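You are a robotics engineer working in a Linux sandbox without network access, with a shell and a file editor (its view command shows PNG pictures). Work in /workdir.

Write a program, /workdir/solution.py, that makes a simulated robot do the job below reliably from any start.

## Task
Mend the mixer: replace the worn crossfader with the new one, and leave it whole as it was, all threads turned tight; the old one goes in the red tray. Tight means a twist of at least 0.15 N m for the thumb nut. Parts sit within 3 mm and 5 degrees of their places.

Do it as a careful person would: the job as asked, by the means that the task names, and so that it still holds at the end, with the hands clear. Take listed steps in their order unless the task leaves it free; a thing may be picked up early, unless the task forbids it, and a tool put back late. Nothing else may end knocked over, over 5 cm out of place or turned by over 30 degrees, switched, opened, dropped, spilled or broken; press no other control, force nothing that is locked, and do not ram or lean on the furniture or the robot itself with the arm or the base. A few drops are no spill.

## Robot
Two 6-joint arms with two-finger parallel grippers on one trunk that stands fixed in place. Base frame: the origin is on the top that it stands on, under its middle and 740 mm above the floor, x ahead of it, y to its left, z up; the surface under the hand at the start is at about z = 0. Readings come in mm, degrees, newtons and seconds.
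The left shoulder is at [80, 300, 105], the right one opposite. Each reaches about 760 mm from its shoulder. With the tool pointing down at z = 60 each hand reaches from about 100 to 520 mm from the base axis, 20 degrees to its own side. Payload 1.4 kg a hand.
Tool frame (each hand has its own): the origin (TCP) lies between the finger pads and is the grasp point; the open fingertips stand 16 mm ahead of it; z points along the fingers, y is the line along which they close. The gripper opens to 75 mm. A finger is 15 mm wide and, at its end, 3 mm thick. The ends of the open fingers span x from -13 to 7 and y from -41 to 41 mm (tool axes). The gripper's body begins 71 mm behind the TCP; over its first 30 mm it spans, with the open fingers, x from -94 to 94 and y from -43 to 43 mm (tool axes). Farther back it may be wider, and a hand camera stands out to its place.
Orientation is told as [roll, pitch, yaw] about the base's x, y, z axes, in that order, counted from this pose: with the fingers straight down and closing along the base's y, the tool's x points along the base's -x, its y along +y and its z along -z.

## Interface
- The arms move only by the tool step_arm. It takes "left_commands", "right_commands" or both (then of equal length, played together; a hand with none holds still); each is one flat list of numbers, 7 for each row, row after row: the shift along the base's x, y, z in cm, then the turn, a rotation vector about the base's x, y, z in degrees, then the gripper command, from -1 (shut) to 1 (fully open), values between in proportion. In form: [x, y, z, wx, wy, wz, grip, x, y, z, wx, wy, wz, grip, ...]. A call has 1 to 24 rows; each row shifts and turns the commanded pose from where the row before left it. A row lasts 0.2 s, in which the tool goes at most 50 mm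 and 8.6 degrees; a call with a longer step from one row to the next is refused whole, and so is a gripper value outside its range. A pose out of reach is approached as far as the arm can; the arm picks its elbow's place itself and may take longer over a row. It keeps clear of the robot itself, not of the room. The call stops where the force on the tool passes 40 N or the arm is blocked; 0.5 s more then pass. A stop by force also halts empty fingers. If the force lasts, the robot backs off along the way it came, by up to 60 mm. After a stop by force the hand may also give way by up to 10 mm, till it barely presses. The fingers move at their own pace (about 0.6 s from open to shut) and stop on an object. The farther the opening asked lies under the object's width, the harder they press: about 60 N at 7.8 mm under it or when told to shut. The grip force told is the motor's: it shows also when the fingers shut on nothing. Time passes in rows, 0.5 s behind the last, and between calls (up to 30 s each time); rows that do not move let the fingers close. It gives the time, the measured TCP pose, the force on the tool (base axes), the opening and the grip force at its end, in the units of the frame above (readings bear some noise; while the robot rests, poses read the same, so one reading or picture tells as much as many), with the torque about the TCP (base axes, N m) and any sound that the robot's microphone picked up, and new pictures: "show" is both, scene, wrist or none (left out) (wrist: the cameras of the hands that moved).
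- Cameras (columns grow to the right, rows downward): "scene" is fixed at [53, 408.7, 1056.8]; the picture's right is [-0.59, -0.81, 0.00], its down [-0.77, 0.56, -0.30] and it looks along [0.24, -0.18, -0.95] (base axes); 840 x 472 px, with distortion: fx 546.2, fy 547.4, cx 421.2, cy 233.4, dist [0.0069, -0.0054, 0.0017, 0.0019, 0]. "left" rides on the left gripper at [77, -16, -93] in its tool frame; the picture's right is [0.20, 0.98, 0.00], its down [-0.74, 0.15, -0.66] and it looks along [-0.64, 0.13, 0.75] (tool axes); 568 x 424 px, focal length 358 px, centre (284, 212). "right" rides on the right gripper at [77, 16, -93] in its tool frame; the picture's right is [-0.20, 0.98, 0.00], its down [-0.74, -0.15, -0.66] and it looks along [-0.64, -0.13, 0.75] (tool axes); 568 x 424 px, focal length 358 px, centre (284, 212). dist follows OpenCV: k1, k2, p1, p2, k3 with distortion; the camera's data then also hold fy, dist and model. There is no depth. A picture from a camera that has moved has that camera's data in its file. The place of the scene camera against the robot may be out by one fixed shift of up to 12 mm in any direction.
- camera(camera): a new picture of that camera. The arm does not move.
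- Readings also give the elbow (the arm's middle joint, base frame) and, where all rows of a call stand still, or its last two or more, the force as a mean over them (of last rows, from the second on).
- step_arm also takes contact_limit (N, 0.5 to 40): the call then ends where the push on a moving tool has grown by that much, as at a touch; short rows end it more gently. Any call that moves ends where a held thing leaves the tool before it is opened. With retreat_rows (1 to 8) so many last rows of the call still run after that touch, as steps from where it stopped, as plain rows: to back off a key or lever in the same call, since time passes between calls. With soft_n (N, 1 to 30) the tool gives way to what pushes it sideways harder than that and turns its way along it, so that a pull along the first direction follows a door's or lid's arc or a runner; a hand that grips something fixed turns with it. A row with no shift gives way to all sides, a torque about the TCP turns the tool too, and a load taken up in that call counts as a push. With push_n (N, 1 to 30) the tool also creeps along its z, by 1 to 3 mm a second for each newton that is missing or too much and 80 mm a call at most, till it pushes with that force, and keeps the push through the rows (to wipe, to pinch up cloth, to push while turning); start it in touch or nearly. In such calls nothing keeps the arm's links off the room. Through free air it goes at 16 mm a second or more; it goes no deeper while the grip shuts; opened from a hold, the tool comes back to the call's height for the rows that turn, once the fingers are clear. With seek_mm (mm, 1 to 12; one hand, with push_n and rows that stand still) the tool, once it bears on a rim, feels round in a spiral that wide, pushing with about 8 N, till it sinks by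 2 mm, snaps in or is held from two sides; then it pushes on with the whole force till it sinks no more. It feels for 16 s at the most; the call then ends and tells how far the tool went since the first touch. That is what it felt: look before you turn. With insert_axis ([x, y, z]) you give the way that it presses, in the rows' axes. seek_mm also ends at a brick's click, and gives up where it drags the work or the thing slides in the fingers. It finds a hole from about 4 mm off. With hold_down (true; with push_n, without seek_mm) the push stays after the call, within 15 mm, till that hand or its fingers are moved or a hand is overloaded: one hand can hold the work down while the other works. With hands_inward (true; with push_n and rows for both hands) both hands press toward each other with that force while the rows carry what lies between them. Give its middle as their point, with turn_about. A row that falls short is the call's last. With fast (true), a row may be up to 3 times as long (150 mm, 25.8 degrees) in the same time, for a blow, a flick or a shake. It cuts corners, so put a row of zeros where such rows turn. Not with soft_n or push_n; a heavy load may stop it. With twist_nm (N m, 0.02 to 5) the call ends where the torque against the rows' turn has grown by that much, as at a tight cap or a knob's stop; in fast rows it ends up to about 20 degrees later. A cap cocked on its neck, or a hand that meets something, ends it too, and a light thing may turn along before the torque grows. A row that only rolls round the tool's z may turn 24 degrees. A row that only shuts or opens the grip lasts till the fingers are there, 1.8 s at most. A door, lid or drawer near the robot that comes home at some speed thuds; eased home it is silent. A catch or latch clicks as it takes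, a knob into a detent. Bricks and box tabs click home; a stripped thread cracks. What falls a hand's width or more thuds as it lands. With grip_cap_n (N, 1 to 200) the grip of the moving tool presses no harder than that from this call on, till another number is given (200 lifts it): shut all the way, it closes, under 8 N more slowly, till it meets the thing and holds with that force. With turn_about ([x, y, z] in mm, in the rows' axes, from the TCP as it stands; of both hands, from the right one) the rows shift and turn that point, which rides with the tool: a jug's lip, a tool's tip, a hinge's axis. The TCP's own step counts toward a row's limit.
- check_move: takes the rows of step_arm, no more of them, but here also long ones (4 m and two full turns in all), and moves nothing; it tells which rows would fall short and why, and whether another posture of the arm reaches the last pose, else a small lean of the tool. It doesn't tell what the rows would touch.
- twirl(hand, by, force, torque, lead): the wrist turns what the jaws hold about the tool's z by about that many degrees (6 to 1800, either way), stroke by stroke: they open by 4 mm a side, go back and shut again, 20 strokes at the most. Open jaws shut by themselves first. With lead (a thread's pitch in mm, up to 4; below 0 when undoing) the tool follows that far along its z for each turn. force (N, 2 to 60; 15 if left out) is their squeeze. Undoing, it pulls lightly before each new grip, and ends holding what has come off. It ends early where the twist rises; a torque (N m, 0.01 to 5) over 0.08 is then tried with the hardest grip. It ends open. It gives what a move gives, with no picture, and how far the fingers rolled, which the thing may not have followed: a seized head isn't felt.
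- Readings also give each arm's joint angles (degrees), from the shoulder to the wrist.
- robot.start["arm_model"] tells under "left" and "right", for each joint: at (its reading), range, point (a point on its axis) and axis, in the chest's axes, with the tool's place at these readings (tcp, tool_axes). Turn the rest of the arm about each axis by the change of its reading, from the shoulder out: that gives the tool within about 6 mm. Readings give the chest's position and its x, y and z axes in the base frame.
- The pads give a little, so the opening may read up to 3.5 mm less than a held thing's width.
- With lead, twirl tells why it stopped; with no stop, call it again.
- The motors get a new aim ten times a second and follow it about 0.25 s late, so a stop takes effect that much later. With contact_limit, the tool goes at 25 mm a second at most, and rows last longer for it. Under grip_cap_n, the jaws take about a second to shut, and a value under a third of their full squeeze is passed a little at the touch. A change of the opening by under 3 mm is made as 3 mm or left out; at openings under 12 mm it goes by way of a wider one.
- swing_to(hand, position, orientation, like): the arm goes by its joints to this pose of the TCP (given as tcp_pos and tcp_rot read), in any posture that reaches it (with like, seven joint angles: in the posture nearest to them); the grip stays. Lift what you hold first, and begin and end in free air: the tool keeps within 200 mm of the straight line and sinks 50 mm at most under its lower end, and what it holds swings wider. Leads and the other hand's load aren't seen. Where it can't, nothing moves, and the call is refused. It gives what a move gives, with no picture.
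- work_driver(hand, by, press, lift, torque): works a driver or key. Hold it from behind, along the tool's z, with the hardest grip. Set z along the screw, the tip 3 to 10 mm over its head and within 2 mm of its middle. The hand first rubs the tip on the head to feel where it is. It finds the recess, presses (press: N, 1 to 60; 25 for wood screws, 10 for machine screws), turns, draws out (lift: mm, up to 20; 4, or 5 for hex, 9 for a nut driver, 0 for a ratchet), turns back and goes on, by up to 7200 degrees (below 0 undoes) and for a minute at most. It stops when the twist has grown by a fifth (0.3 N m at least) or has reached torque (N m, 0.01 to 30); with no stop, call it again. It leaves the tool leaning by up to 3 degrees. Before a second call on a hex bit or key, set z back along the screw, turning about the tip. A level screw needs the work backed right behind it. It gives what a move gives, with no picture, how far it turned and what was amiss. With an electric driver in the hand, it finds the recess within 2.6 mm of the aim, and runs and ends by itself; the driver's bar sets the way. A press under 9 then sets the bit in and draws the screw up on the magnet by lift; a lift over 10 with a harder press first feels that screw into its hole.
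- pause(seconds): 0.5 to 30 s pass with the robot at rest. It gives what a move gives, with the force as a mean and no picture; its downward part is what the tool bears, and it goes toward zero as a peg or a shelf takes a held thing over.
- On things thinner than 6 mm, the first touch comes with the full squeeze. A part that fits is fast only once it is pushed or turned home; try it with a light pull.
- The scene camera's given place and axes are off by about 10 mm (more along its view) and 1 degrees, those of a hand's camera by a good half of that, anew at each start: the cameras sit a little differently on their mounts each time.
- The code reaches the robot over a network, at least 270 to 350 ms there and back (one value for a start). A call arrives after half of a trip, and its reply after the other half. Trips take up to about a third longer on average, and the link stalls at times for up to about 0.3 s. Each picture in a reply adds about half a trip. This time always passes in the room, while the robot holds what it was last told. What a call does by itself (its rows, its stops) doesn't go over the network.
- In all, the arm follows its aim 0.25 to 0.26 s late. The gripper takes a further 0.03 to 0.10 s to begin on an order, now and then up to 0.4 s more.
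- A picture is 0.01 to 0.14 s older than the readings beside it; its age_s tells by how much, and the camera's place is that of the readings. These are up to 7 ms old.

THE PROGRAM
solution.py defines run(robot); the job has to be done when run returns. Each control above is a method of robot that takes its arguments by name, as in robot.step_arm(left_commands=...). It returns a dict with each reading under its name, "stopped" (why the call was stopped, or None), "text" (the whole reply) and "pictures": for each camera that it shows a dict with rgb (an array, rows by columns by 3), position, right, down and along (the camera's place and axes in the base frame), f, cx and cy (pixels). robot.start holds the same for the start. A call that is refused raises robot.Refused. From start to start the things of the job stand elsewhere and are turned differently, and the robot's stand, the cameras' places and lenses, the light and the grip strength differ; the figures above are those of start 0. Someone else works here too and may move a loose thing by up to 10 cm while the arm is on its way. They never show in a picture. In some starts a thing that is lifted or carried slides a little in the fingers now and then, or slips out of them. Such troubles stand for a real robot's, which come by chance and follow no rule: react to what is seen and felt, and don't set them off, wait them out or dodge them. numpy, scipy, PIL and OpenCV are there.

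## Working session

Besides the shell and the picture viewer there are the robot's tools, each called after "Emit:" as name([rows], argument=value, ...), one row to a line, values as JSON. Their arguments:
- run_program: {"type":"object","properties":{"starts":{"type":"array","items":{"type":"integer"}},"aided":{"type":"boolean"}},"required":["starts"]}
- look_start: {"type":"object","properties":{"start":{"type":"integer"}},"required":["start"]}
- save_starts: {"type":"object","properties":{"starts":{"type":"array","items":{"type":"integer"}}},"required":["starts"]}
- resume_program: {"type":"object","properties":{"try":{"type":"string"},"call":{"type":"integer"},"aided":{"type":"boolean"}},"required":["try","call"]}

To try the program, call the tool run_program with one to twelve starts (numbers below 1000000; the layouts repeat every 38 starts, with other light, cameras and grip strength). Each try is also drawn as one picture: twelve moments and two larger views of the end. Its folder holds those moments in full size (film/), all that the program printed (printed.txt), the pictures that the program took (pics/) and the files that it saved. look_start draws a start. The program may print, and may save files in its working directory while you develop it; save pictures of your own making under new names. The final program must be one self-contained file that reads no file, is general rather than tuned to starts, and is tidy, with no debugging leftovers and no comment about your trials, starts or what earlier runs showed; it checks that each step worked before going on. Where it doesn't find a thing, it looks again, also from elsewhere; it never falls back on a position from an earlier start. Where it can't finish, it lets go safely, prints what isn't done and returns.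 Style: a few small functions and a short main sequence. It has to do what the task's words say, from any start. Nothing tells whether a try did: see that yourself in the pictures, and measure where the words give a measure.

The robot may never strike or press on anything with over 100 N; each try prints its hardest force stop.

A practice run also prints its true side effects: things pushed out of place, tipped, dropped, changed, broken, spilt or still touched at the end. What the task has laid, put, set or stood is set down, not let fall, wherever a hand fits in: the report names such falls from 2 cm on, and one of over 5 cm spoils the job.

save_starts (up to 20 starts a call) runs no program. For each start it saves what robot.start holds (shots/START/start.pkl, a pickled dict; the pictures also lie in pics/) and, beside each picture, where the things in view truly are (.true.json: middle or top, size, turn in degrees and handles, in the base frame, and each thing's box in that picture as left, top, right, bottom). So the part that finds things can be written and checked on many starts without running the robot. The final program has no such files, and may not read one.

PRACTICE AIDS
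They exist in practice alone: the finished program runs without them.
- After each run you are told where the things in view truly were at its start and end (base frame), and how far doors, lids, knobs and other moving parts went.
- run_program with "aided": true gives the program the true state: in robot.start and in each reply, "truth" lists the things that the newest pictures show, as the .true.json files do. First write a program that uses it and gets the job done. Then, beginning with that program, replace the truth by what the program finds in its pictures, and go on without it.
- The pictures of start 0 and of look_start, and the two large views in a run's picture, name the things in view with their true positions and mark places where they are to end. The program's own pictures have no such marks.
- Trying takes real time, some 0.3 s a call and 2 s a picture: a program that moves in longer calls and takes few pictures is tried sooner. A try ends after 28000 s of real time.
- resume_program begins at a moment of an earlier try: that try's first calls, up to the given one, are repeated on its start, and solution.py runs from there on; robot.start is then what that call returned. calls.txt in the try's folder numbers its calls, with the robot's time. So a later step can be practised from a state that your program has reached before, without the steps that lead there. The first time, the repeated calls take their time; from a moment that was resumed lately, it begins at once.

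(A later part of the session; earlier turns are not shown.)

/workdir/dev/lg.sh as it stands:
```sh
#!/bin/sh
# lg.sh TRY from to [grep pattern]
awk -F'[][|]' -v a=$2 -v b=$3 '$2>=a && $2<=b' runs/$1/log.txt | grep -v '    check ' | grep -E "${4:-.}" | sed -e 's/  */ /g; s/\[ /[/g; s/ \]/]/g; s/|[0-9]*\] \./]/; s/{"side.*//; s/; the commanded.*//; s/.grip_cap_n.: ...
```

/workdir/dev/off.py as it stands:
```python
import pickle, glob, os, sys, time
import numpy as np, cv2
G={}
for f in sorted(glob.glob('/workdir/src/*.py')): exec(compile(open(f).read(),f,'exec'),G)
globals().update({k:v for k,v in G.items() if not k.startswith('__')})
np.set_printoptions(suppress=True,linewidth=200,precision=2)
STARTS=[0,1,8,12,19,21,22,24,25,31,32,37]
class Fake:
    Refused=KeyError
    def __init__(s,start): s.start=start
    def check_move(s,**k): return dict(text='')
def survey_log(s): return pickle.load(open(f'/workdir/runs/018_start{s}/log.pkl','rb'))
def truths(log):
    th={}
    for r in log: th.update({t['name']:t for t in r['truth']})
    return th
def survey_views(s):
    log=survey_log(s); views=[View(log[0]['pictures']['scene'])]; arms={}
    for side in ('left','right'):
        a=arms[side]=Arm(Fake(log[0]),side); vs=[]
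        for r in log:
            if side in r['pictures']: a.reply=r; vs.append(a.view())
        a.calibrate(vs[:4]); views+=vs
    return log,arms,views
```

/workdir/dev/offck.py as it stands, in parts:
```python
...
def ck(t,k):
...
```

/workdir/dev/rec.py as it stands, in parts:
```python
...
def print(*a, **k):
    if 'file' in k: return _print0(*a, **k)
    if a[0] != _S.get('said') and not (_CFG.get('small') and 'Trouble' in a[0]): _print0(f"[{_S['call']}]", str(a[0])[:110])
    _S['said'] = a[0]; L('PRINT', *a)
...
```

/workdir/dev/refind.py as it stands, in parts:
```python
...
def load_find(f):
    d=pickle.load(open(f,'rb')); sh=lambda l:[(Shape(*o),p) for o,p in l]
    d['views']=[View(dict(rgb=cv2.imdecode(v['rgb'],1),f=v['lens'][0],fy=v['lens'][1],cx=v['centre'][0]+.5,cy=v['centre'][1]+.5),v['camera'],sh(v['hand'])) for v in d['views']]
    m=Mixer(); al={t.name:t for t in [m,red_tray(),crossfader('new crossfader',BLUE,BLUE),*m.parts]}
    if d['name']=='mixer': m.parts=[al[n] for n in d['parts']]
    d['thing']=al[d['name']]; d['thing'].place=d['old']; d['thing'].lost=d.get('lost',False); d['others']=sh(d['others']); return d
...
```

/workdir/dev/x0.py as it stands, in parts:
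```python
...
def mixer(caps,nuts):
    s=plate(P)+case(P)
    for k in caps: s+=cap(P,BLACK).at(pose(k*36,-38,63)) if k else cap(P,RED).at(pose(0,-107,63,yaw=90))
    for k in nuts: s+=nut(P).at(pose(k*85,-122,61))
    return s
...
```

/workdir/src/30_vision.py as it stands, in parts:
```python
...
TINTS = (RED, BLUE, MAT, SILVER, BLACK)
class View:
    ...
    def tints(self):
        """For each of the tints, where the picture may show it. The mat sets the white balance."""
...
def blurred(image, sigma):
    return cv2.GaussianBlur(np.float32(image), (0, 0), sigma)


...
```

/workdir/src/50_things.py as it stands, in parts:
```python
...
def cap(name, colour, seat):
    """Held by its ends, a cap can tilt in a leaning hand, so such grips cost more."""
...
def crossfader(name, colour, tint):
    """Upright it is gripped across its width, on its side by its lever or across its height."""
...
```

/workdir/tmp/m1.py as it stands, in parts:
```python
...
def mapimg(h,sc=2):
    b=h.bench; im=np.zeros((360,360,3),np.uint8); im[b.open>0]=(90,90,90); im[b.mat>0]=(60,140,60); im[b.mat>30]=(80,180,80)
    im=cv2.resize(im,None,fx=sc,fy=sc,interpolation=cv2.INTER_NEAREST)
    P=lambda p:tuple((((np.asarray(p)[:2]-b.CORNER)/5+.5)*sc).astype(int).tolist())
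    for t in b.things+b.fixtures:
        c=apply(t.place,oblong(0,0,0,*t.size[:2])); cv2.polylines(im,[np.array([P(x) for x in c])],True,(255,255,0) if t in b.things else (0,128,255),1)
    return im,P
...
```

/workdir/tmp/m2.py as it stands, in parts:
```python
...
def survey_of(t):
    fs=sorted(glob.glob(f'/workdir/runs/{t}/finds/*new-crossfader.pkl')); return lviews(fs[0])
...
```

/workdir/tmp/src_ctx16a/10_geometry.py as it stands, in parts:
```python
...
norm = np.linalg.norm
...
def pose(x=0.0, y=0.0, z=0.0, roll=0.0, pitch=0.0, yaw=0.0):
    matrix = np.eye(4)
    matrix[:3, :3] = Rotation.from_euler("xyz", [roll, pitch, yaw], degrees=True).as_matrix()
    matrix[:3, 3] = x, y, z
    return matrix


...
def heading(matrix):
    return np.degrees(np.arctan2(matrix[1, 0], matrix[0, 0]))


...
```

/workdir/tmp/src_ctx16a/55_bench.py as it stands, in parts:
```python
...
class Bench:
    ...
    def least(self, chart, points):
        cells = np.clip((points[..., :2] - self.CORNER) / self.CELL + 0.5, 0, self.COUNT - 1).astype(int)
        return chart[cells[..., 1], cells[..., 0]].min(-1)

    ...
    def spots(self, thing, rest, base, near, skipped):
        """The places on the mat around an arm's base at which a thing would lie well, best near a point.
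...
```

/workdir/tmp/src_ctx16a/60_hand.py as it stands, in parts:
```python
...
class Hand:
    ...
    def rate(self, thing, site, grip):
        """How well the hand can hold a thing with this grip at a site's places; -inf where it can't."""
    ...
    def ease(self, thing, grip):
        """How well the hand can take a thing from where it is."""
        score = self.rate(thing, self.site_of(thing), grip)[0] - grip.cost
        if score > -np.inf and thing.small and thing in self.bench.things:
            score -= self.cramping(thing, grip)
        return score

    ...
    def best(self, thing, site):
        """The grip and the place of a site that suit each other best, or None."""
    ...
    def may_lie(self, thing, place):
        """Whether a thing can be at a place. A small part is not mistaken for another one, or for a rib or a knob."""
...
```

View /workdir/tmp/o.png

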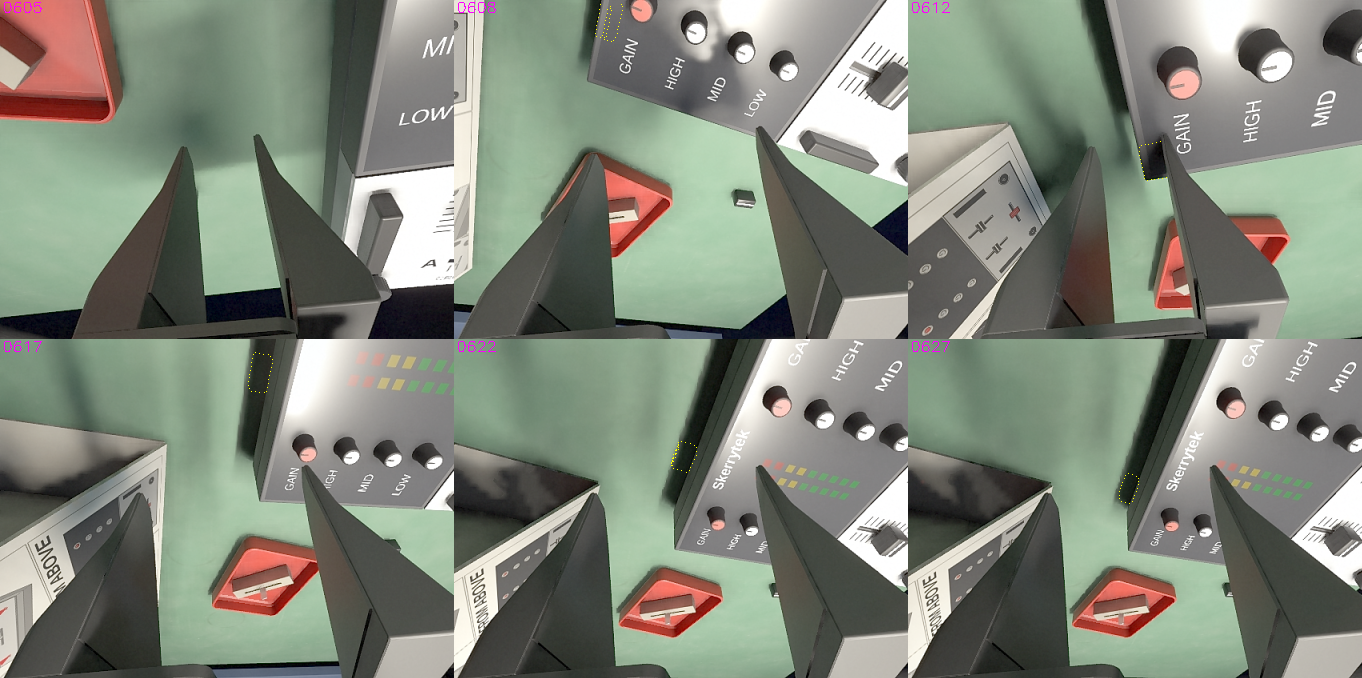

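```bash
cd /workdir && cat > tmp/q4.py <<'E'
import sys; sys.path.insert(0,'/workdir/dev')
from refind import *
from offck import ck
h,he,tray,f=ck('049_start367',13); cap=h.mixer.caps[1]
for c in (608,612,617,622):
    d=load_find(glob.glob(f'/workdir/runs/049_start367/finds/{c:04d}*')[0]); v=d['views'][-1]; th=d['thing']
    out=[]
    for g,_ in [*G['old_guesses']([v],th),*G['new_guesses']([v],th,d['others'])]:
        p,s=G['home_in'](v,th,g,d['others'])
        if s: out.append((s,p))
    cap.place=th.place
    print(c,'old',th.place[:3,3].round(),len(out))
    for s,p in sorted(out,key=lambda o:-o[0])[:6]:
        print('   ',p[:3,3].round(),'up %.1f s %.2f iso %.2f like %.2f may %d'%(p[2,2],s,G['isolation'](v,th,p,d['others']),G['likelihood'](v,th,p),h.may_lie(cap,p)), 'mat %.0f'%h.bench.least(h.bench.mat,p[None,:3,3]))
E
python3 tmp/q4.py
```

```text
608 old [ 421. -381.   -4.] 4
    [ 270. -394.   14.] up -1.0 s 0.38 iso 0.00 like 0.36 may 1 mat -5
    [ 271. -394.   -4.] up 1.0 s 0.38 iso 0.00 like 0.53 may 1 mat -5
    [ 510. -357.  -10.] up 1.0 s 0.33 iso 0.73 like 0.56 may 1 mat 77
    [ 510. -357.    8.] up -1.0 s 0.32 iso 0.74 like 0.19 may 1 mat 77
612 old [ 271. -394.   -4.] 5
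    [ 307. -435.    3.] up -0.0 s 0.53 iso 0.39 like 0.25 may 1 mat 11
    [ 320. -422.    3.] up 0.0 s 0.53 iso 0.39 like 0.25 may 1 mat -11
    [ 314. -424.   13.] up -1.0 s 0.43 iso 0.00 like 0.19 may 1 mat -5
    [ 310. -425.   -5.] up 1.0 s 0.33 iso 0.20 like 0.30 may 1 mat -5
    [ 251. -387.   10.] up -1.0 s 0.31 iso 0.00 like 0.32 may 1 mat -5
617 old [ 307. -435.    3.] 4
    [ 251. -539.    6.] up -0.0 s 0.42 iso 0.00 like 0.60 may 0 mat -28
    [ 244. -503.    2.] up 0.0 s 0.34 iso 0.00 like 0.24 may 0 mat -11
    [ 219. -351.   11.] up -1.0 s 0.31 iso 0.00 like 0.49 may 1 mat -5
    [ 253. -386.   10.] up -1.0 s 0.31 iso 0.00 like 0.49 may 1 mat -7
622 old [ 219. -351.   11.] 5
    [ 171. -291.   -0.] up 0.0 s 0.48 iso 0.00 like 0.43 may 0 mat -11
    [ 175. -286.   11.] up -1.0 s 0.46 iso 0.00 like 0.49 may 0 mat -18
    [ 187. -300.   -1.] up -0.0 s 0.42 iso 0.00 like 0.25 may 1 mat -11
    [ 244. -358.   -6.] up 1.0 s 0.35 iso 0.27 like 0.36 may 0 mat -14
    [ 238. -358.   -1.] up -0.0 s 0.32 iso 0.00 like 0.53 may 1 mat -11
```

```bash
cd /workdir && cat tmp/m1.py | head -40; cat > tmp/q5.py <<'E'
import sys; sys.path.insert(0,'/workdir/dev'); sys.path.insert(0,'/workdir/tmp')
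from offck import *
from m1 import mapimg
ims=[]
for k in (0,1,6):
    h,he,tray,f=ck('049_start347',k); p=h.mixer.plate
    site=h.spots(p); print(k,len(site.places), h.best(p,site) is not None)
    if len(site.places): print('  bonus',site.bonus.max(),site.places[site.bonus.argmax()][:2,3])
    if k==6:
        for g in p.grips:
            e=h.ease(p,g); r=h.rate(p,site,g) if len(site.places) else np.array([-np.inf])
            if e>-np.inf: print('  grip',g.pose[:2,3].round(),round(heading(g.pose)),g.lean,'ease %.0f'%e,'site %.0f'%r.max())
    im,P=mapimg(h,1); ims.append(np.rot90(im[20:340,30:280].transpose(1,0,2),2))
cv2.imwrite('/workdir/tmp/o.png',cv2.resize(np.hstack(ims),None,fx=1.5,fy=1.5))
E
python3 tmp/q5.py
```

```text
import sys; sys.path.insert(0,'/workdir/dev')
from offck import *
def mapimg(h,sc=2):
    b=h.bench; im=np.zeros((360,360,3),np.uint8); im[b.open>0]=(90,90,90); im[b.mat>0]=(60,140,60); im[b.mat>30]=(80,180,80)
    im=cv2.resize(im,None,fx=sc,fy=sc,interpolation=cv2.INTER_NEAREST)
    P=lambda p:tuple((((np.asarray(p)[:2]-b.CORNER)/5+.5)*sc).astype(int).tolist())
    for t in b.things+b.fixtures:
        c=apply(t.place,oblong(0,0,0,*t.size[:2])); cv2.polylines(im,[np.array([P(x) for x in c])],True,(255,255,0) if t in b.things else (0,128,255),1)
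    return im,P
if __name__=='__main__':
    ims=[]
    for a in sys.argv[1:]:
        t,k=a.split(':'); h,he,tray,f=ck(t,int(k)); im,P=mapimg(h)
        ims.append(np.rot90(im[40:680,60:560].transpose(1,0,2),2).copy())
    cv2.imwrite('/workdir/tmp/o.png',np.hstack(ims))
0 2 False
  bonus -38.350901703632786 [ 360. -160.]
1 2 False
  bonus -38.350901703632786 [ 360. -160.]
6 0 False
  grip [-94.   9.] -90 0 ease 38 site -inf
  grip [-94.  12.] -90 10 ease 29 site -inf
  grip [-94.   6.] -90 10 ease 32 site -inf
  grip [-94.  14.] -90 20 ease 8 site -inf
  grip [-94.   4.] -90 20 ease 22 site -inf
  grip [-94.   1.] -90 30 ease 8 site -inf
  grip [-94.   6.] 90 10 ease 22 site -inf
  grip [-94.   4.] 90 20 ease 9 site -inf
  grip [-94.   1.] 90 30 ease -6 site -inf
  grip [94.  9.] -90 0 ease 11 site -inf
  grip [94. 12.] -90 10 ease 14 site -inf
  grip [94.  6.] -90 10 ease -10 site -inf
  grip [94. 14.] -90 20 ease 2 site -inf
```

View /workdir/tmp/o.png

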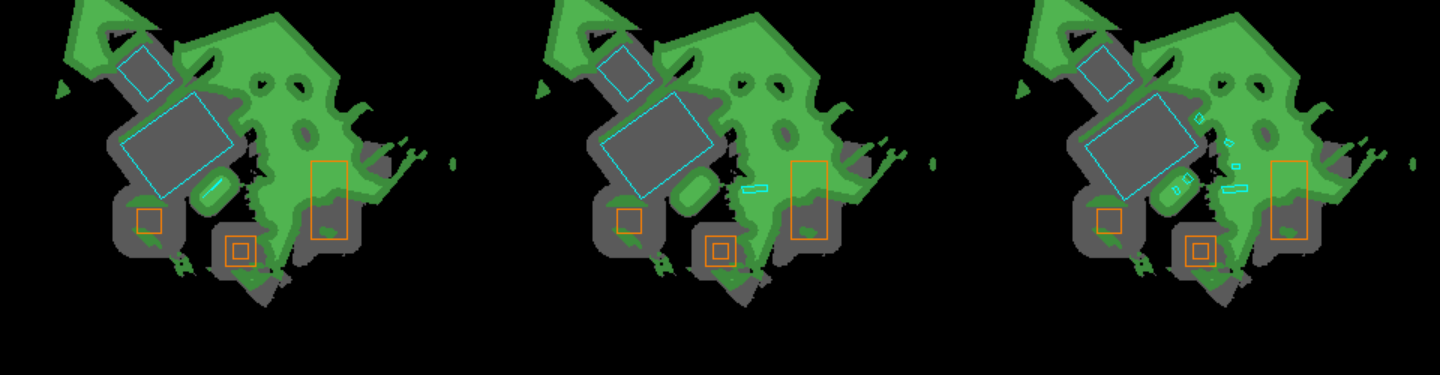

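View /workdir/runs/049_start347/film.png

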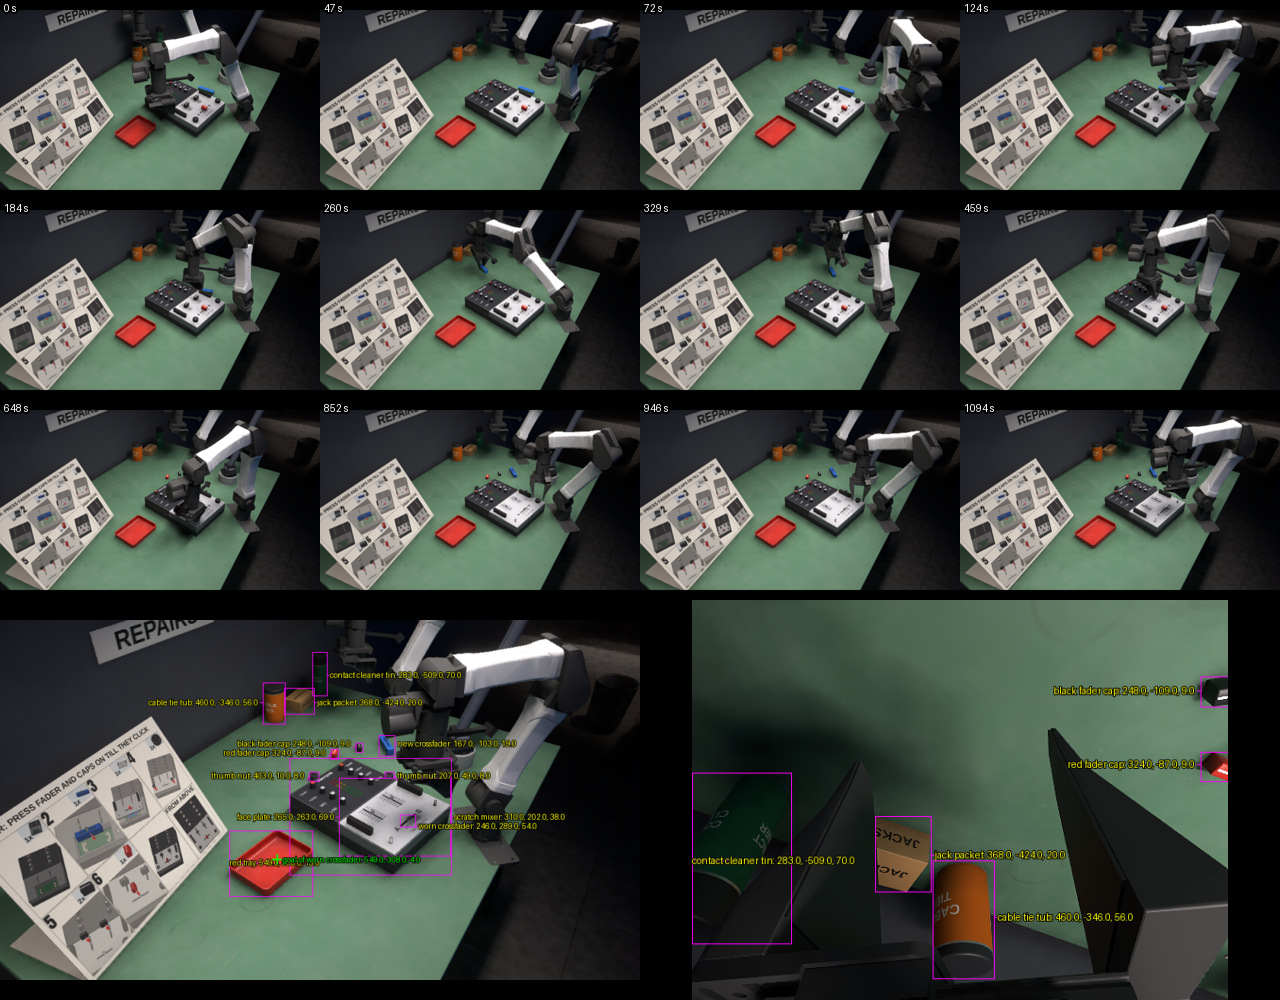

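```bash
cd /workdir && cat tmp/m2.py | head -20; cat > tmp/q6.py <<'E'
import sys; sys.path.insert(0,'/workdir/tmp')
from m2 import *
d,vs=survey_of(sys.argv[1]); print(len(vs)); ims=[]
for k in map(int,sys.argv[2:]):
    v=vs[k]; im=v.rgb.astype(np.uint8); t=np.array(TINTS)[v.tints.argmax(0)].astype(np.uint8)
    soft=blurred(v.rgb,1.2)+4; r,g,b=np.moveaxis(soft,-1,0); green=(g>1.15*r)&(g>1.08*b)&(g>50)
    print(k,'green %.2f'%green.mean(),np.median(soft[green],0) if green.any() else None,'mid',np.median(soft[40:140,150:400].reshape(-1,3),0))
    ims.append(np.vstack([cv2.resize(x,(284,212),interpolation=cv2.INTER_AREA) for x in (im,t)]))
cv2.imwrite('tmp/o.png',np.hstack(ims)[...,::-1])
E
python3 tmp/q6.py 049_start347 1 3 14 20 22; grep -n "^MAT\|MAT," src/20_shapes.py | head
```

```text
import sys; sys.path.insert(0,'/workdir/dev')
from offck import *
def lviews(f):
    d=pickle.load(open(f,'rb')); vs=[]
    for v in d['views']:
        rgb=cv2.imdecode(v['rgb'],1); w=View(dict(rgb=rgb,f=v['lens'][0],fy=v['lens'][1],cx=v['centre'][0]+.5,cy=v['centre'][1]+.5),v['camera'],[(Shape(*o),p) for o,p in v['hand']]); vs.append(w)
    return d,vs
def survey_of(t):
    fs=sorted(glob.glob(f'/workdir/runs/{t}/finds/*new-crossfader.pkl')); return lviews(fs[0])
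if __name__=='__main__':
    d,vs=survey_of(sys.argv[1]); pt=np.array([float(x) for x in sys.argv[2:4]]+[0]); ims=[]
    for v in vs:
        p=v.pixels(pt[None])[0]
        if v.inside(p,-60) and apply(inv(v.camera),pt[None])[0,2]>0:
            im=np.clip(255*(v.rgb/255)**.7,0,255).astype(np.uint8).copy(); m=v.tints[2].astype(np.uint8); cs,_=cv2.findContours(m,cv2.RETR_LIST,cv2.CHAIN_APPROX_NONE); cv2.drawContours(im,cs,-1,(255,0,255),1)
            cv2.circle(im,tuple(p.astype(int).tolist()),6,(255,255,0),2); ims.append(cv2.resize(im,(480,358)))
    ims+=[ims[0]*0]*(-len(ims)%3); cv2.imwrite('/workdir/tmp/o.png',np.vstack([np.hstack(ims[i:i+3]) for i in range(0,len(ims),3)])[...,::-1])
26
1 green 0.01 [108.71 126.4   91.38] mid [103.28 101.31  81.57]
3 green 0.01 [ 98.77 114.4   82.97] mid [ 99.98 109.08  80.84]
14 green 0.01 [ 98.83 114.53  82.39] mid [ 98.61 106.16  79.55]
20 green 0.02 [121.53 140.49 102.09] mid [74.92 79.33 60.52]
22 green 0.01 [46.98 55.36 43.22] mid [72.3  73.52 57.56]
5:MAT, BOARD, RED, BLUE, BEIGE = (90, 135, 100), (45, 100, 55), (205, 45, 40), (60, 110, 205), (195, 185, 170)
```

View /workdir/tmp/o.png

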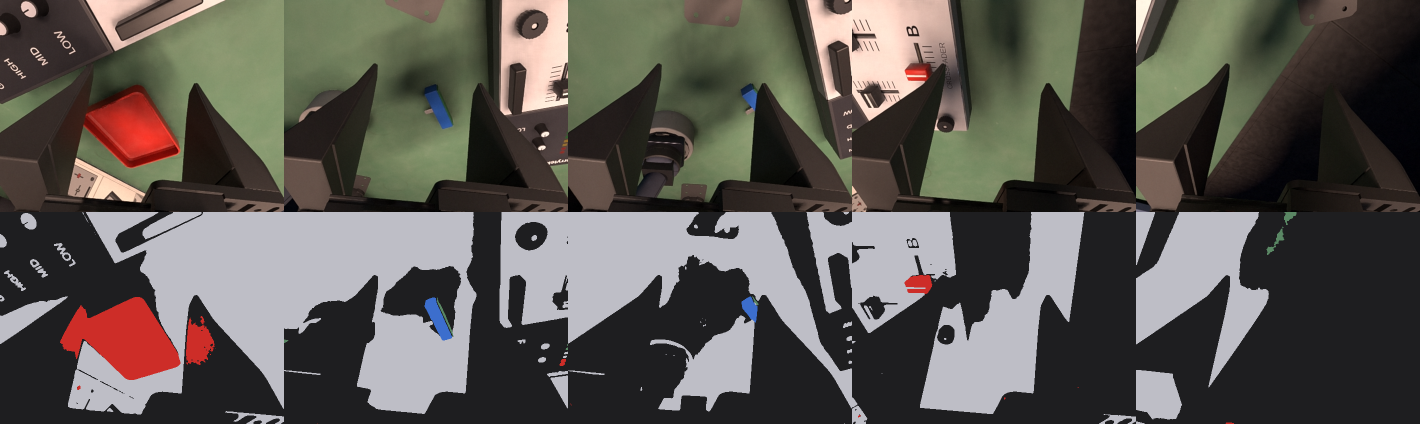

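```bash
cd /workdir && ls shots | wc -l; cat > tmp/q7.py <<'E'
import sys; sys.path.insert(0,'/workdir/tmp')
from m2 import *
rows=[]
for t in sorted(os.listdir('runs')):
    if not glob.glob(f'runs/{t}/finds/*new-crossfader.pkl'): continue
    d,vs=survey_of(t)
    if len(vs)<20: continue
    for name,group in (('S',[vs[0],vs[9]]),('L',vs[1:5]),('R',vs[5:9])):
        px=np.concatenate([(blurred(v.rgb,1.2)+4)[::4,::4].reshape(-1,3) for v in group]); px=px[(px[:,1]>50)&(px.max(1)<250)]
        uv=np.log(px[:,1:2]/px[:,[0,2]]); gr=uv.mean(1)
        H,xe,ye=np.histogram2d(uv[:,0],uv[:,1],bins=60,range=[[-.5,1],[-.5,1]]); H=cv2.GaussianBlur(H,(0,0),1)
        i,j=np.unravel_index(H.argmax(),H.shape); m=np.array([xe[i],ye[j]])+.0125
        share=(norm(uv-m,axis=1)<.12).mean()
        fr=[((lambda s:((s[...,1]>1.15*s[...,0])&(s[...,1]>1.08*s[...,2])&(s[...,1]>50)).mean())(blurred(v.rgb,1.2)+4)) for v in group]
        rows.append((t,name,*m,share,np.mean(fr),np.median(px[norm(uv-m,axis=1)<.12][:,1])))
pickle.dump(rows,open('tmp/casts.pkl','wb'))
a=np.array([r[2:] for r in rows]); print(len(a)); print(np.percentile(a,[0,1,5,25,50,75,95,99,100],axis=0)); print(np.percentile(a[:,:2].mean(1),[0,1,5,50,95,100]))
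for r in sorted(rows,key=lambda r:r[2])[:14]: print(r[:2],np.round(r[2:],2))
print()
for r in sorted(rows,key=lambda r:r[3])[:8]: print(r[:2],np.round(r[2:],2))
E
python3 tmp/q7.py
```

```text
40
87
[[  0.09   0.16   0.39   0.01 102.88]
 [  0.11   0.16   0.41   0.03 103.44]
 [  0.19   0.19   0.44   0.2  110.8 ]
 [  0.21   0.24   0.53   0.28 120.32]
 [  0.24   0.26   0.65   0.43 131.14]
 [  0.26   0.26   0.76   0.52 142.3 ]
 [  0.31   0.34   0.87   0.57 182.1 ]
 [  0.34   0.34   0.91   0.59 207.57]
 [  0.34   0.36   0.93   0.59 219.87]]
[0.19 0.21 0.21 0.25 0.28 0.29]
('049_start347', 'L') [  0.09   0.29   0.6    0.01 135.09]
('049_start375', 'L') [  0.11   0.34   0.74   0.03 143.32]
('047_start291', 'L') [  0.16   0.26   0.63   0.23 191.13]
('048_start317', 'S') [  0.16   0.36   0.53   0.22 161.72]
('047_start222', 'S') [  0.19   0.31   0.61   0.44 121.  ]
('047_start288', 'L') [  0.19   0.29   0.66   0.3  186.93]
('047_start303', 'L') [  0.19   0.26   0.64   0.32 196.47]
('048_start331', 'R') [  0.19   0.26   0.86   0.58 119.34]
('047_start215', 'L') [  0.21   0.24   0.69   0.3  170.83]
('047_start274', 'L') [  0.21   0.21   0.74   0.45 146.77]
('048_start308', 'S') [  0.21   0.29   0.5    0.22 142.57]
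('048_start308', 'R') [  0.21   0.31   0.91   0.59 110.72]
('048_start310', 'R') [  0.21   0.31   0.87   0.57 122.31]
('048_start317', 'R') [  0.21   0.31   0.72   0.47 138.71]

('047_start274', 'R') [  0.34   0.16   0.62   0.41 119.33]
('049_start347', 'S') [  0.26   0.16   0.43   0.28 144.59]
('049_start367', 'L') [  0.26   0.16   0.65   0.3  219.87]
('047_start212', 'L') [  0.24   0.19   0.61   0.3  205.56]
('047_start274', 'S') [  0.31   0.19   0.44   0.2  131.55]
('049_start347', 'R') [  0.26   0.19   0.84   0.54 119.27]
('049_start354', 'R') [  0.31   0.19   0.87   0.59 128.29]
('047_start212', 'R') [  0.34   0.21   0.55   0.36 131.64]
```

```bash
cd /workdir && W=165 sh dev/lg.sh 049_start345 637 700 'plan|SINKS|inspect|HEARD|STEP|PRINT|locate'; W=165 sh dev/lg.sh 049_start345 668 692 '\] [lr] '| cut -d' ' -f1,3-;  echo; W=165 sh dev/lg.sh 049_start375 674 730 'plan|SINKS|inspect|HEARD|STEP|PRINT|locate'; W=165 sh dev/lg.sh 049_start375 704 727 '\] [lr] ' | cut -d' ' -f1,3-
```

```text
[637|2034] STEP 12 press_on left cap 
[641|2034] plan left cap w13.5 lean0 to [324.3 143.8 67.9] roll 10->84
[644|2048] locate left cap at [369.2 361.2 -5.5] up [0. 0. 1.] hd -1 truth []
[656|2072] plan left cap w13.5 lean0 to [324.3 143.8 67.9] roll 10->84
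[660|2085] inspect left cap q=0.65 moved [-0. -0. 0. -0. -0. -0.]
[661|2090] inspect left cap q=0.44 moved [-0.2 -0.3 0. -0. 0. -0.]
[662|2094] inspect left cap q=0.41 moved [0.4 0.7 -0. 0.1 -0. 0.]
[663|2097] inspect left cap q=0.41 moved [0.4 0.7 -0. 0.1 -0. 0.]
[664|2101] inspect left cap q=0.44 moved [0.4 0.7 -0.1 0. -0. 0.]
[665|2105] inspect left cap q=0.79 moved [0.5 0.9 0. 0.1 -0. 0.]
[668|2114] SINKS left cap True [-1.7 -0.8 1.6] entry-depth 1
[692|2141] PRINT Trouble: the left cap does not click home.
[697|2146] plan left cap w13.5 lean0 to [360. 360. 0.] roll 85->10

[674|1987] STEP 13 press_on right cap 
[678|1987] plan right cap w13.5 lean30 to [321. 123.4 61.2] roll 20->-73
[681|1999] locate right cap at [226.2 -148. -0.1] up [0. -0. 1.] hd 90 truth []
[694|2023] plan right cap w13.5 lean30 to [321. 123.4 61.2] roll 19->-73
[697|2033] inspect right cap q=0.88 moved [0.1 0.1 0. -0.1 0.2 0.]
[698|2037] inspect right cap q=0.86 moved [0.1 0.1 0.1 -0. 0. 0.]
[699|2041] inspect right cap q=0.85 moved [0.1 0.1 0.1 -0.1 0.1 0.]
[702|2050] SINKS right cap True [-0.2 1.5 1.2] entry-depth 1
[727|2080] PRINT Trouble: the right cap does not click home.
```

```bash
cd /workdir && W=135 sh dev/lg.sh 049_start345 665 692 | grep -v '|' ; echo; W=135 sh dev/lg.sh 049_start375 699 727 | grep -v '|'; echo; W=165 sh dev/lg.sh 049_start375 727 923 'plan|SINKS|HEARD|STEP|PRINT|locate'; W=135 sh dev/lg.sh 049_start375 836 866 | grep -v '|'
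```

```text
[665] l 11 d [-0.4 -1. 0.1] [-0.1 -0.1 0.2] -> [328.8 150.1 102.1] [4.3 -0.2 -121.5] gap 13.4 F [0.4 -0.1 -0.7] Tz 0.05 PIC 
[666] l 5 d [0. 0. -8.] [0. 0. 0.] -> [329.9 151.1 96.6] [4.5 0. -121.7] gap 13.4 F [0.5 -0.6 -0.2] Tz 0.04 
[667] l 20 d [0. 0. 0.] [0. 0. 0.] -> [329.7 151.1 94.2] [4.4 0.2 -121.9] gap 13.4 F [-0.4 0.8 -0.1] Tz 0.06 
[668] l 4 d [0. 0. -9.] [0. 0. 0.] -> [329.9 151. 89.9] [4.7 0.2 -121.8] gap 13.4 F [0.5 -0.2 4.] Tz 0.0 
[669] l 1 d [1.1 0.9 1.8] [0.2 -0.6 -0.3] -> [329.9 150.8 90.] [4.7 0.3 -121.9] gap 13.4 F [-1. 0.7 2.] Tz 0.0 
[670] l 1 d [0. 0. 0.] [0. 0. 0.] -> [329.7 151.4 89.] [4.6 0.3 -121.9] gap 21.4 F [0. -0.5 0.4] Tz -0.03 
[671] l 1 d [0. 0. 0.] [0. 0. 0.] -> [330.2 151.3 89.] [4.7 0.2 -121.9] gap 13.4 F [-1.9 -0.7 -0.3] Tz 0.02 
[672] l 1 d [0. 0. -5.] [0. 0. 0.] -> [330.2 151. 88.8] [4.9 0.2 -121.9] gap 13.4 F [1.1 -0.9 4.6] Tz -0.06 
[673] l 1 d [0. 0. -5.] [0. 0.2 0.] -> [330. 151.3 88.3] [5. 0.5 -121.9] gap 13.4 F [0.1 -1.2 8.1] Tz 0.0 
[674] l 1 d [0. 0. -5.] [0. 0.3 0.] -> [330. 151.7 87.8] [5.4 0.5 -121.8] gap 13.4 F [-2.5 0.8 10.1] Tz 0.03 
[675] l 1 d [0. 0. -5.] [0.1 0.6 0.] -> [330. 151.5 87.4] [5.4 0.5 -121.8] gap 13.4 F [-3.1 -0.2 12.8] Tz -0.02 
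[676] l 1 d [0. 0. -5.] [0. 0.6 -0.1] -> [330. 151.5 87.] [5.4 0.5 -121.9] gap 13.4 F [-3. -2.1 16.6] Tz 0.06 
[677] l 1 d [0. 0. -5.] [0.1 0.6 0.] -> [330.1 151.4 86.5] [5. 0.4 -122.] gap 13.4 F [-4.4 0.4 17.1] Tz 0.04 
[678] l 1 d [0. 0. -5.] [0. 0.3 0.1] -> [330.2 151.4 86.1] [5. 0.3 -122.] gap 13.4 F [-5.7 -0.6 20.4] Tz 0.03 
[679] l 1 d [0. 0. -5.] [0.1 0.2 0.1] -> [330.3 151.3 85.6] [5. 0.3 -122.] gap 13.4 F [-4.8 -2.5 23.] Tz 0.05 
[680] l 1 d [0. 0. -5.] [0. 0.3 0.] -> [329.8 151.9 82.5] [5.1 0.3 -121.9] gap 13.4 F [-6.5 -0.6 23.4] Tz 0.03 
[681] l 5 d [-0.1 0.9 37.6] [-0.5 -3.5 -0.2] -> [330.2 151.5 88.8] [5.8 0.5 -121.9] gap 13.4 F [-0.6 -0.5 5.2] Tz 0.07 
[682] l 1 d [0. 0. 0.] [0. 0. 0.] -> [329.2 151.6 84.8] [5.7 0.5 -121.9] gap 21.4 F [-0.8 -0.1 1.6] Tz 0.01 
[683] l 1 d [0. 0. 0.] [0. 0. 0.] -> [330.3 151.3 83.2] [5.6 0.6 -122.] gap 13.4 F [-0.6 0.8 1.4] Tz -0.02 
[684] l 1 d [0. 0. -5.] [0. 0. 0.] -> [330.5 151.6 83.] [5.6 0.6 -121.9] gap 13.4 F [0.4 -0.2 4.5] Tz -0.02 
[685] l 1 d [0. 0. -5.] [0. 0. 0.] -> [330.5 151.7 82.3] [5.6 0.6 -121.9] gap 13.4 F [0.4 -2.8 8.9] Tz 0.02 
[686] l 1 d [0. 0. -5.] [0. 0. -0.1] -> [330.4 151.7 82.] [6.1 0.6 -121.9] gap 13.4 F [-1.2 -1.8 12.9] Tz -0.01 
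[687] l 1 d [0. 0. -5.] [0.3 0.4 -0.1] -> [330.4 151.9 81.5] [6.2 0.7 -122.1] gap 13.4 F [-4.3 -0.2 12.2] Tz 0.03 
[688] l 1 d [0. 0. -5.] [0.1 0.4 0.1] -> [330. 151.7 81.] [6.4 0.7 -122.1] gap 13.4 F [-4. -0.7 16.2] Tz 0.01 
[689] l 1 d [0. 0. -5.] [0.3 0.6 0.1] -> [330. 151.5 80.8] [6.4 1. -122.1] gap 13.4 F [-5.5 0. 18.3] Tz 0.0 
[690] l 1 d [0. 0. -5.] [0.1 0.7 0.1] -> [329.9 151.4 80.3] [6.1 0.9 -122.1] gap 13.4 F [-5.9 -0.2 19.9] Tz 0.01 
[691] l 1 d [0. 0. -5.] [0. 0.5 0.1] -> [330. 151.5 78.6] [5.9 0.9 -122.1] gap 13.4 F [-6.3 -0.2 23.3] Tz -0.02 
[692] l 1 d [0. 0. -5.] [-0.1 0.3 0.] -> [329.6 151.7 75.9] [5.4 0.7 -122.1] gap 13.4 F [-6.6 -2. 23.6] Tz 0.08 

[699] l 12 d [1.6 -0.4 -14.8] [-0.1 0.5 -0.2] -> [318.3 113.9 96.1] [2.9 -30. 30.7] gap 13.4 F [-0.5 -0.7 0.2] Tz 0.0 PIC 
[700] l 5 d [0. 0. -8.] [0. 0. 0.] -> [318.4 114. 90.4] [2.6 -30.1 30.8] gap 13.4 F [-0.5 -0.2 1.5] Tz -0.01 
[701] l 20 d [0. 0. 0.] [0. 0. 0.] -> [318.7 113.5 88.2] [2.9 -29.7 30.4] gap 13.4 F [0.4 -1.1 1.2] Tz 0.0 
[702] l 4 d [0. 0. -9.] [0. 0. 0.] -> [318.8 113.3 83.1] [2.6 -29.8 30.7] gap 13.4 F [0.6 -1.2 3.6] Tz 0.01 
[703] l 1 d [0.5 -0.6 1.] [-0.3 0. -0.1] -> [318.3 112.8 83.3] [2.5 -29.8 30.6] gap 13.4 F [1.4 -2.1 3.1] Tz 0.01 
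[704] l 1 d [0. 0. 0.] [0. 0. 0.] -> [319. 112.7 82.8] [2.2 -29.9 30.8] gap 21.4 F [1.3 -1. 1.3] Tz 0.0 
[705] l 1 d [0. 0. 0.] [0. 0. 0.] -> [318.5 113.6 82.6] [2.5 -29.7 30.7] gap 13.4 F [-0.1 -1. 1.3] Tz -0.02 
[706] l 1 d [0. 0. -5.] [0. 0. 0.] -> [318.8 113.5 82.3] [2.4 -29.7 30.7] gap 13.4 F [0. -1. 6.1] Tz 0.06 
[707] l 1 d [0. 0. -5.] [0. 0. 0.] -> [318.8 113.1 82.1] [2.1 -29.8 30.9] gap 13.4 F [-1.3 -2.4 8.5] Tz 0.04 
[708] l 1 d [0. 0. -5.] [0.2 0.3 0.] -> [318.8 113.1 81.9] [2. -30.2 30.7] gap 13.4 F [-1.1 -1.2 9.9] Tz 0.04 
[709] l 1 d [0. 0. -5.] [0.1 0.5 0.2] -> [318.7 113. 81.7] [2.1 -30.4 30.6] gap 13.4 F [-2.8 -0.1 12.6] Tz 0.04 
[710] l 1 d [0. 0. -5.] [0. 0.6 0.2] -> [318.8 113.2 81.2] [2.1 -30.4 30.3] gap 13.4 F [-5.9 0.9 14.6] Tz 0.03 
[711] l 1 d [0. 0. -5.] [-0.1 0.6 0.5] -> [318.7 113.1 81.] [2.2 -30.1 30.4] gap 13.4 F [-6.6 1.8 15.9] Tz 0.1 
[712] l 1 d [0. 0. -5.] [0. 0.4 0.4] -> [318.8 113. 80.8] [2.2 -30.1 30.4] gap 13.4 F [-5.9 -0.9 20.4] Tz 0.06 
[713] l 1 d [0. 0. -5.] [0.1 0.4 0.3] -> [318.7 112.6 79.8] [2.3 -29.8 30.7] gap 13.4 F [-8.1 1.4 21.4] Tz 0.07 
[714] l 1 d [0. 0. -5.] [0. 0.1 0.1] -> [318.5 112.8 78.4] [2.5 -29.8 30.6] gap 13.4 F [-7.6 0.4 25.3] Tz 0.09 
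[715] l 6 d [-0.3 -0.5 40.3] [-0.4 -2.9 -1.9] -> [318.8 113.6 82.5] [2. -30.2 30.6] gap 13.4 F [-1.2 -1. 3.3] Tz 0.03 
[716] l 1 d [0. 0. 0.] [0. 0. 0.] -> [318.5 113.8 79.4] [2.1 -30.2 30.5] gap 21.4 F [-1.1 0.4 0.6] Tz 0.04 
[717] l 1 d [0. 0. 0.] [0. 0. 0.] -> [318.8 113.4 79.] [1.9 -30.2 30.6] gap 13.6 F [-0.6 -0.7 1.6] Tz 0.01 
[718] l 1 d [0. 0. -5.] [0. 0. 0.] -> [318.7 113.2 78.8] [1.9 -30.2 30.6] gap 13.6 F [-0.4 -1.7 4.9] Tz 0.04 
[719] l 1 d [0. 0. -5.] [0. 0. 0.] -> [318.9 113.2 78.6] [1.9 -30.3 30.4] gap 13.6 F [-0.6 -1.7 9.5] Tz 0.11 
[720] l 1 d [0. 0. -5.] [0. 0.1 0.2] -> [319. 113.3 78.2] [1.7 -30.5 30.5] gap 13.6 F [-1.2 -1. 11.5] Tz 0.05 
[721] l 1 d [0. 0. -5.] [0. 0.3 0.2] -> [319. 113.2 77.9] [1.5 -30.5 30.6] gap 13.6 F [-3.2 0.1 14.] Tz 0.04 
[722] l 1 d [0. 0. -5.] [0.1 0.3 0.1] -> [319. 113.1 77.7] [1.6 -30.5 30.6] gap 13.6 F [-4.9 -0.5 17.1] Tz 0.05 
[723] l 1 d [0. 0. -5.] [0.1 0.3 0.1] -> [319. 112.8 77.6] [1.5 -30.5 30.6] gap 13.6 F [-4.5 -0.8 19.5] Tz 0.04 
[724] l 1 d [0. 0. -5.] [0.1 0.4 0.2] -> [318.9 112.8 77.3] [1.4 -30.5 30.5] gap 13.6 F [-5.3 -1.2 22.] Tz 0.09 
[725] l 1 d [0. 0. -5.] [0.2 0.4 0.3] -> [318.7 113. 75.7] [1.8 -30.5 30.3] gap 13.6 F [-7.2 0.6 23.5] Tz 0.1 
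[726] l 1 d [0. 0. -5.] [-0.1 0.2 0.3] -> [318.6 112.7 74.3] [1.9 -30.5 30.3] gap 13.6 F [-6.3 -0.9 25.3] Tz 0.08 
[727] l 1 d [0. 0. -5.] [-0.1 0.2 0.2] -> [317.8 113.4 73.2] [2. -30.6 30.2] gap 13.6 F [-8.3 -1. 28.4] Tz 0.11 

[727|2080] PRINT Trouble: the right cap does not click home.
[732|2084] plan right cap w13.5 lean30 to [260. -120. 0.] roll -73->10
[744|2110] locate right cap at [262. -120.8 -3.2] up [-0. -0. 1.] hd 104 truth []
[748|2110] plan right cap w23.4 lean0 to [324.8 119.8 62.4] roll 96->20
[751|2123] locate right cap at [255.2 -117.3 0.4] up [-0. -0. 1.] hd 105 truth []
[765|2152] plan right cap w23.4 lean0 to [324.8 119.8 62.4] roll 95->20
[776|2188] SINKS right cap True [-0.5 1.1 0.8] entry-depth 1
[801] l 1 d [0. 0. -5.] [0.1 0.2 -0.1] -> [327.4 118.3 79.4] [0. -0.6 -58.1] gap 23.6 F [0. -1.5 26.] Tz -0.02 HEARD snap 
[804|2224] STEP 14 press_on red cap 
[808|2224] plan red cap w23.4 lean10 to [322. 195.7 63.3] roll 85->-43
[811|2234] locate red cap at [319.7 -77.7 0.3] up [0. -0. 1.] hd 120 truth []
[824|2258] plan red cap w23.4 lean10 to [322. 195.7 63.3] roll 84->-43
[834|2293] SINKS red cap True [0.9 0.7 1.4] entry-depth 1
[859|2323] PRINT Trouble: the red cap does not click home.
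[860] l 6 d [-0.9 0.2 47.5] [-2.9 -1.6 1.] -> [312.6 194.4 80.2] [-1.2 10.8 32.4] gap 23.6 F [2.4 1. 2.9] Tz -0.03 HEARD snap 
[864|2327] plan red cap w23.4 lean10 to [280. -100. 0.] roll -44->95
[866] l 24 d [8.7 -186.9 41.5] [-0.6 -15.3 -147.9] -> [320.4 10.3 148.1] [3.4 3.1 -115.2] gap 23.6 F [-1.8 1.4 -0.1] Tz 0.01 HEARD pop 
[877|2356] locate red cap at [281.3 -99.8 0.5] up [-0. -0. 1.] hd 105 truth []
[881|2356] plan red cap w23.4 lean0 to [309.2 194.2 61.9] roll 99->-48
[883|2365] locate red cap at [280. -100. -0.5] up [0. -0. 1.] hd 104 truth []
[897|2394] plan red cap w23.4 lean0 to [309.2 194.2 61.9] roll 99->-48
[905|2422] SINKS red cap True [0.4 0.3 0.9] entry-depth 1
[917] l 1 d [0. 0. -5.] [0.2 0.1 0.] -> [314. 198.8 75.6] [0.3 0.6 30.8] gap 23.6 F [0.1 3. 27.3] Tz 0.05 HEARD snap 
[923|2450] PRINT The mixer is mended.
[836] l 1 d [0. 0. 0.] [0. 0. 0.] -> [313.2 195.3 84.] [0. 10.6 32.1] gap 31.6 F [0.6 0.3 1.3] Tz -0.03 
[837] l 1 d [0. 0. 0.] [0. 0. 0.] -> [312.8 195. 83.9] [0. 10.7 32.] gap 23.6 F [0.7 0.3 1.] Tz 0.05 
[838] l 1 d [0. 0. -5.] [0. 0. 0.] -> [313.5 194.8 83.5] [-0.2 10.6 32.] gap 23.6 F [1.3 0.6 4.6] Tz 0.04 
[839] l 1 d [0. 0. -5.] [0.1 0.1 -0.1] -> [313.4 194.5 83.] [-0.6 11. 32.2] gap 23.6 F [4. 1.2 9.7] Tz 0.02 
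[840] l 1 d [0. 0. -5.] [0.6 0.1 -0.2] -> [313.4 194.4 82.6] [-0.5 10.9 32.1] gap 23.6 F [4.1 0.9 12.2] Tz 0.01 
[841] l 1 d [0. 0. -5.] [0.4 0.1 -0.2] -> [313.5 194.5 82.5] [-0.5 10.7 32.2] gap 23.6 F [2.5 2.7 14.] Tz 0.0 
[842] l 1 d [0. 0. -5.] [0.3 0.2 -0.2] -> [313.6 194.4 82.3] [-0.6 10.7 32.2] gap 23.6 F [3.9 1.8 17.] Tz 0.01 
[843] l 1 d [0. 0. -5.] [0.4 0.2 -0.2] -> [313.7 194.3 82.] [-0.6 10.6 32.1] gap 23.6 F [4.6 3.4 19.8] Tz -0.02 
[844] l 1 d [0. 0. -5.] [0.4 0.3 -0.2] -> [313.4 194. 81.8] [-0.6 10.6 32.1] gap 23.6 F [3.2 3.4 20.7] Tz 0.0 
[845] l 1 d [0. 0. -5.] [0.3 0.4 -0.2] -> [312.8 194.3 81.5] [-0.6 10.7 31.9] gap 23.6 F [4.4 4.6 24.5] Tz 0.01 
[846] l 1 d [0. 0. -5.] [0.4 0.2 0.] -> [312.9 194.2 81.2] [-0.5 10.7 32.] gap 23.6 F [2. 6.2 26.5] Tz -0.01 
[847] l 6 d [-0.3 -1.3 42.1] [-3.4 -1.7 1.5] -> [312.3 193.9 83.9] [-0.8 10.8 32.2] gap 23.6 F [1.7 1.3 3.3] Tz -0.06 
[848] l 1 d [0. 0. 0.] [0. 0. 0.] -> [312.8 194.1 82.5] [-0.8 10.8 32.2] gap 31.6 F [-0.9 0.6 1.8] Tz -0.01 
[849] l 1 d [0. 0. 0.] [0. 0. 0.] -> [313. 194.5 81.4] [-0.7 10.7 32.2] gap 23.6 F [0. -0.4 1.4] Tz 0.02 
[850] l 1 d [0. 0. -5.] [0. 0. 0.] -> [313.4 194.2 81.] [-0.8 10.6 32.2] gap 23.6 F [1.5 0.1 5.4] Tz 0.01 
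[851] l 1 d [0. 0. -5.] [0. 0.1 0.] -> [313.6 194.3 80.3] [-1. 10.8 32.4] gap 23.6 F [4.2 0.4 8.2] Tz 0.01 
[852] l 1 d [0. 0. -5.] [0.2 0. -0.2] -> [313.5 194.2 80.1] [-1.3 10.6 32.3] gap 23.6 F [3.1 1.2 11.3] Tz -0.01 
[853] l 1 d [0. 0. -5.] [0.4 0.3 -0.2] -> [313.6 194.3 79.8] [-1.3 10.6 32.3] gap 23.6 F [2.6 1.4 14.8] Tz 0.02 
[854] l 1 d [0. 0. -5.] [0.4 0.4 -0.2] -> [313.4 194.3 79.7] [-1.3 10.6 32.2] gap 23.6 F [1.3 2.9 15.7] Tz 0.03 
[855] l 1 d [0. 0. -5.] [0.3 0.3 -0.1] -> [313.5 194.3 79.4] [-1.2 10.6 32.2] gap 23.6 F [2.1 4. 18.7] Tz 0.04 
[856] l 1 d [0. 0. -5.] [0.3 0.3 0.] -> [313.5 194.3 79.2] [-1.3 10.6 32.1] gap 23.6 F [1.5 4.4 21.5] Tz 0.07 
[857] l 1 d [0. 0. -5.] [0.4 0.3 0.] -> [313. 194.1 78.6] [-1.1 10.7 32.2] gap 23.6 F [2.1 4.7 24.4] Tz -0.01 
[858] l 1 d [0. 0. -5.] [0.2 0.1 -0.1] -> [312.3 194.2 77.9] [-1. 10.8 32.1] gap 23.6 F [1.9 6.6 27.3] Tz 0.03 
[859] l 1 d [0. 0. -5.] [0.3 0.1 0.] -> [312. 194.4 75.7] [-0.6 11.2 32.2] gap 23.6 F [2.4 5.8 28.6] Tz 0.0 
[860] l 6 d [-0.9 0.2 47.5] [-2.9 -1.6 1.] -> [312.6 194.4 80.2] [-1.2 10.8 32.4] gap 23.6 F [2.4 1. 2.9] Tz -0.03 HEARD snap 
[862] l 4 d [0.4 0. 30.] [0. 0. 0.] -> [314.4 195.9 85.4] [0.8 10.6 32.5] gap 23.6 F [-4.4 -1.6 -17.9] Tz 0.01 
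[866] l 24 d [8.7 -186.9 41.5] [-0.6 -15.3 -147.9] -> [320.4 10.3 148.1] [3.4 3.1 -115.2] gap 23.6 F [-1.8 1.4 -0.1] Tz 0.01 HEARD pop 
```

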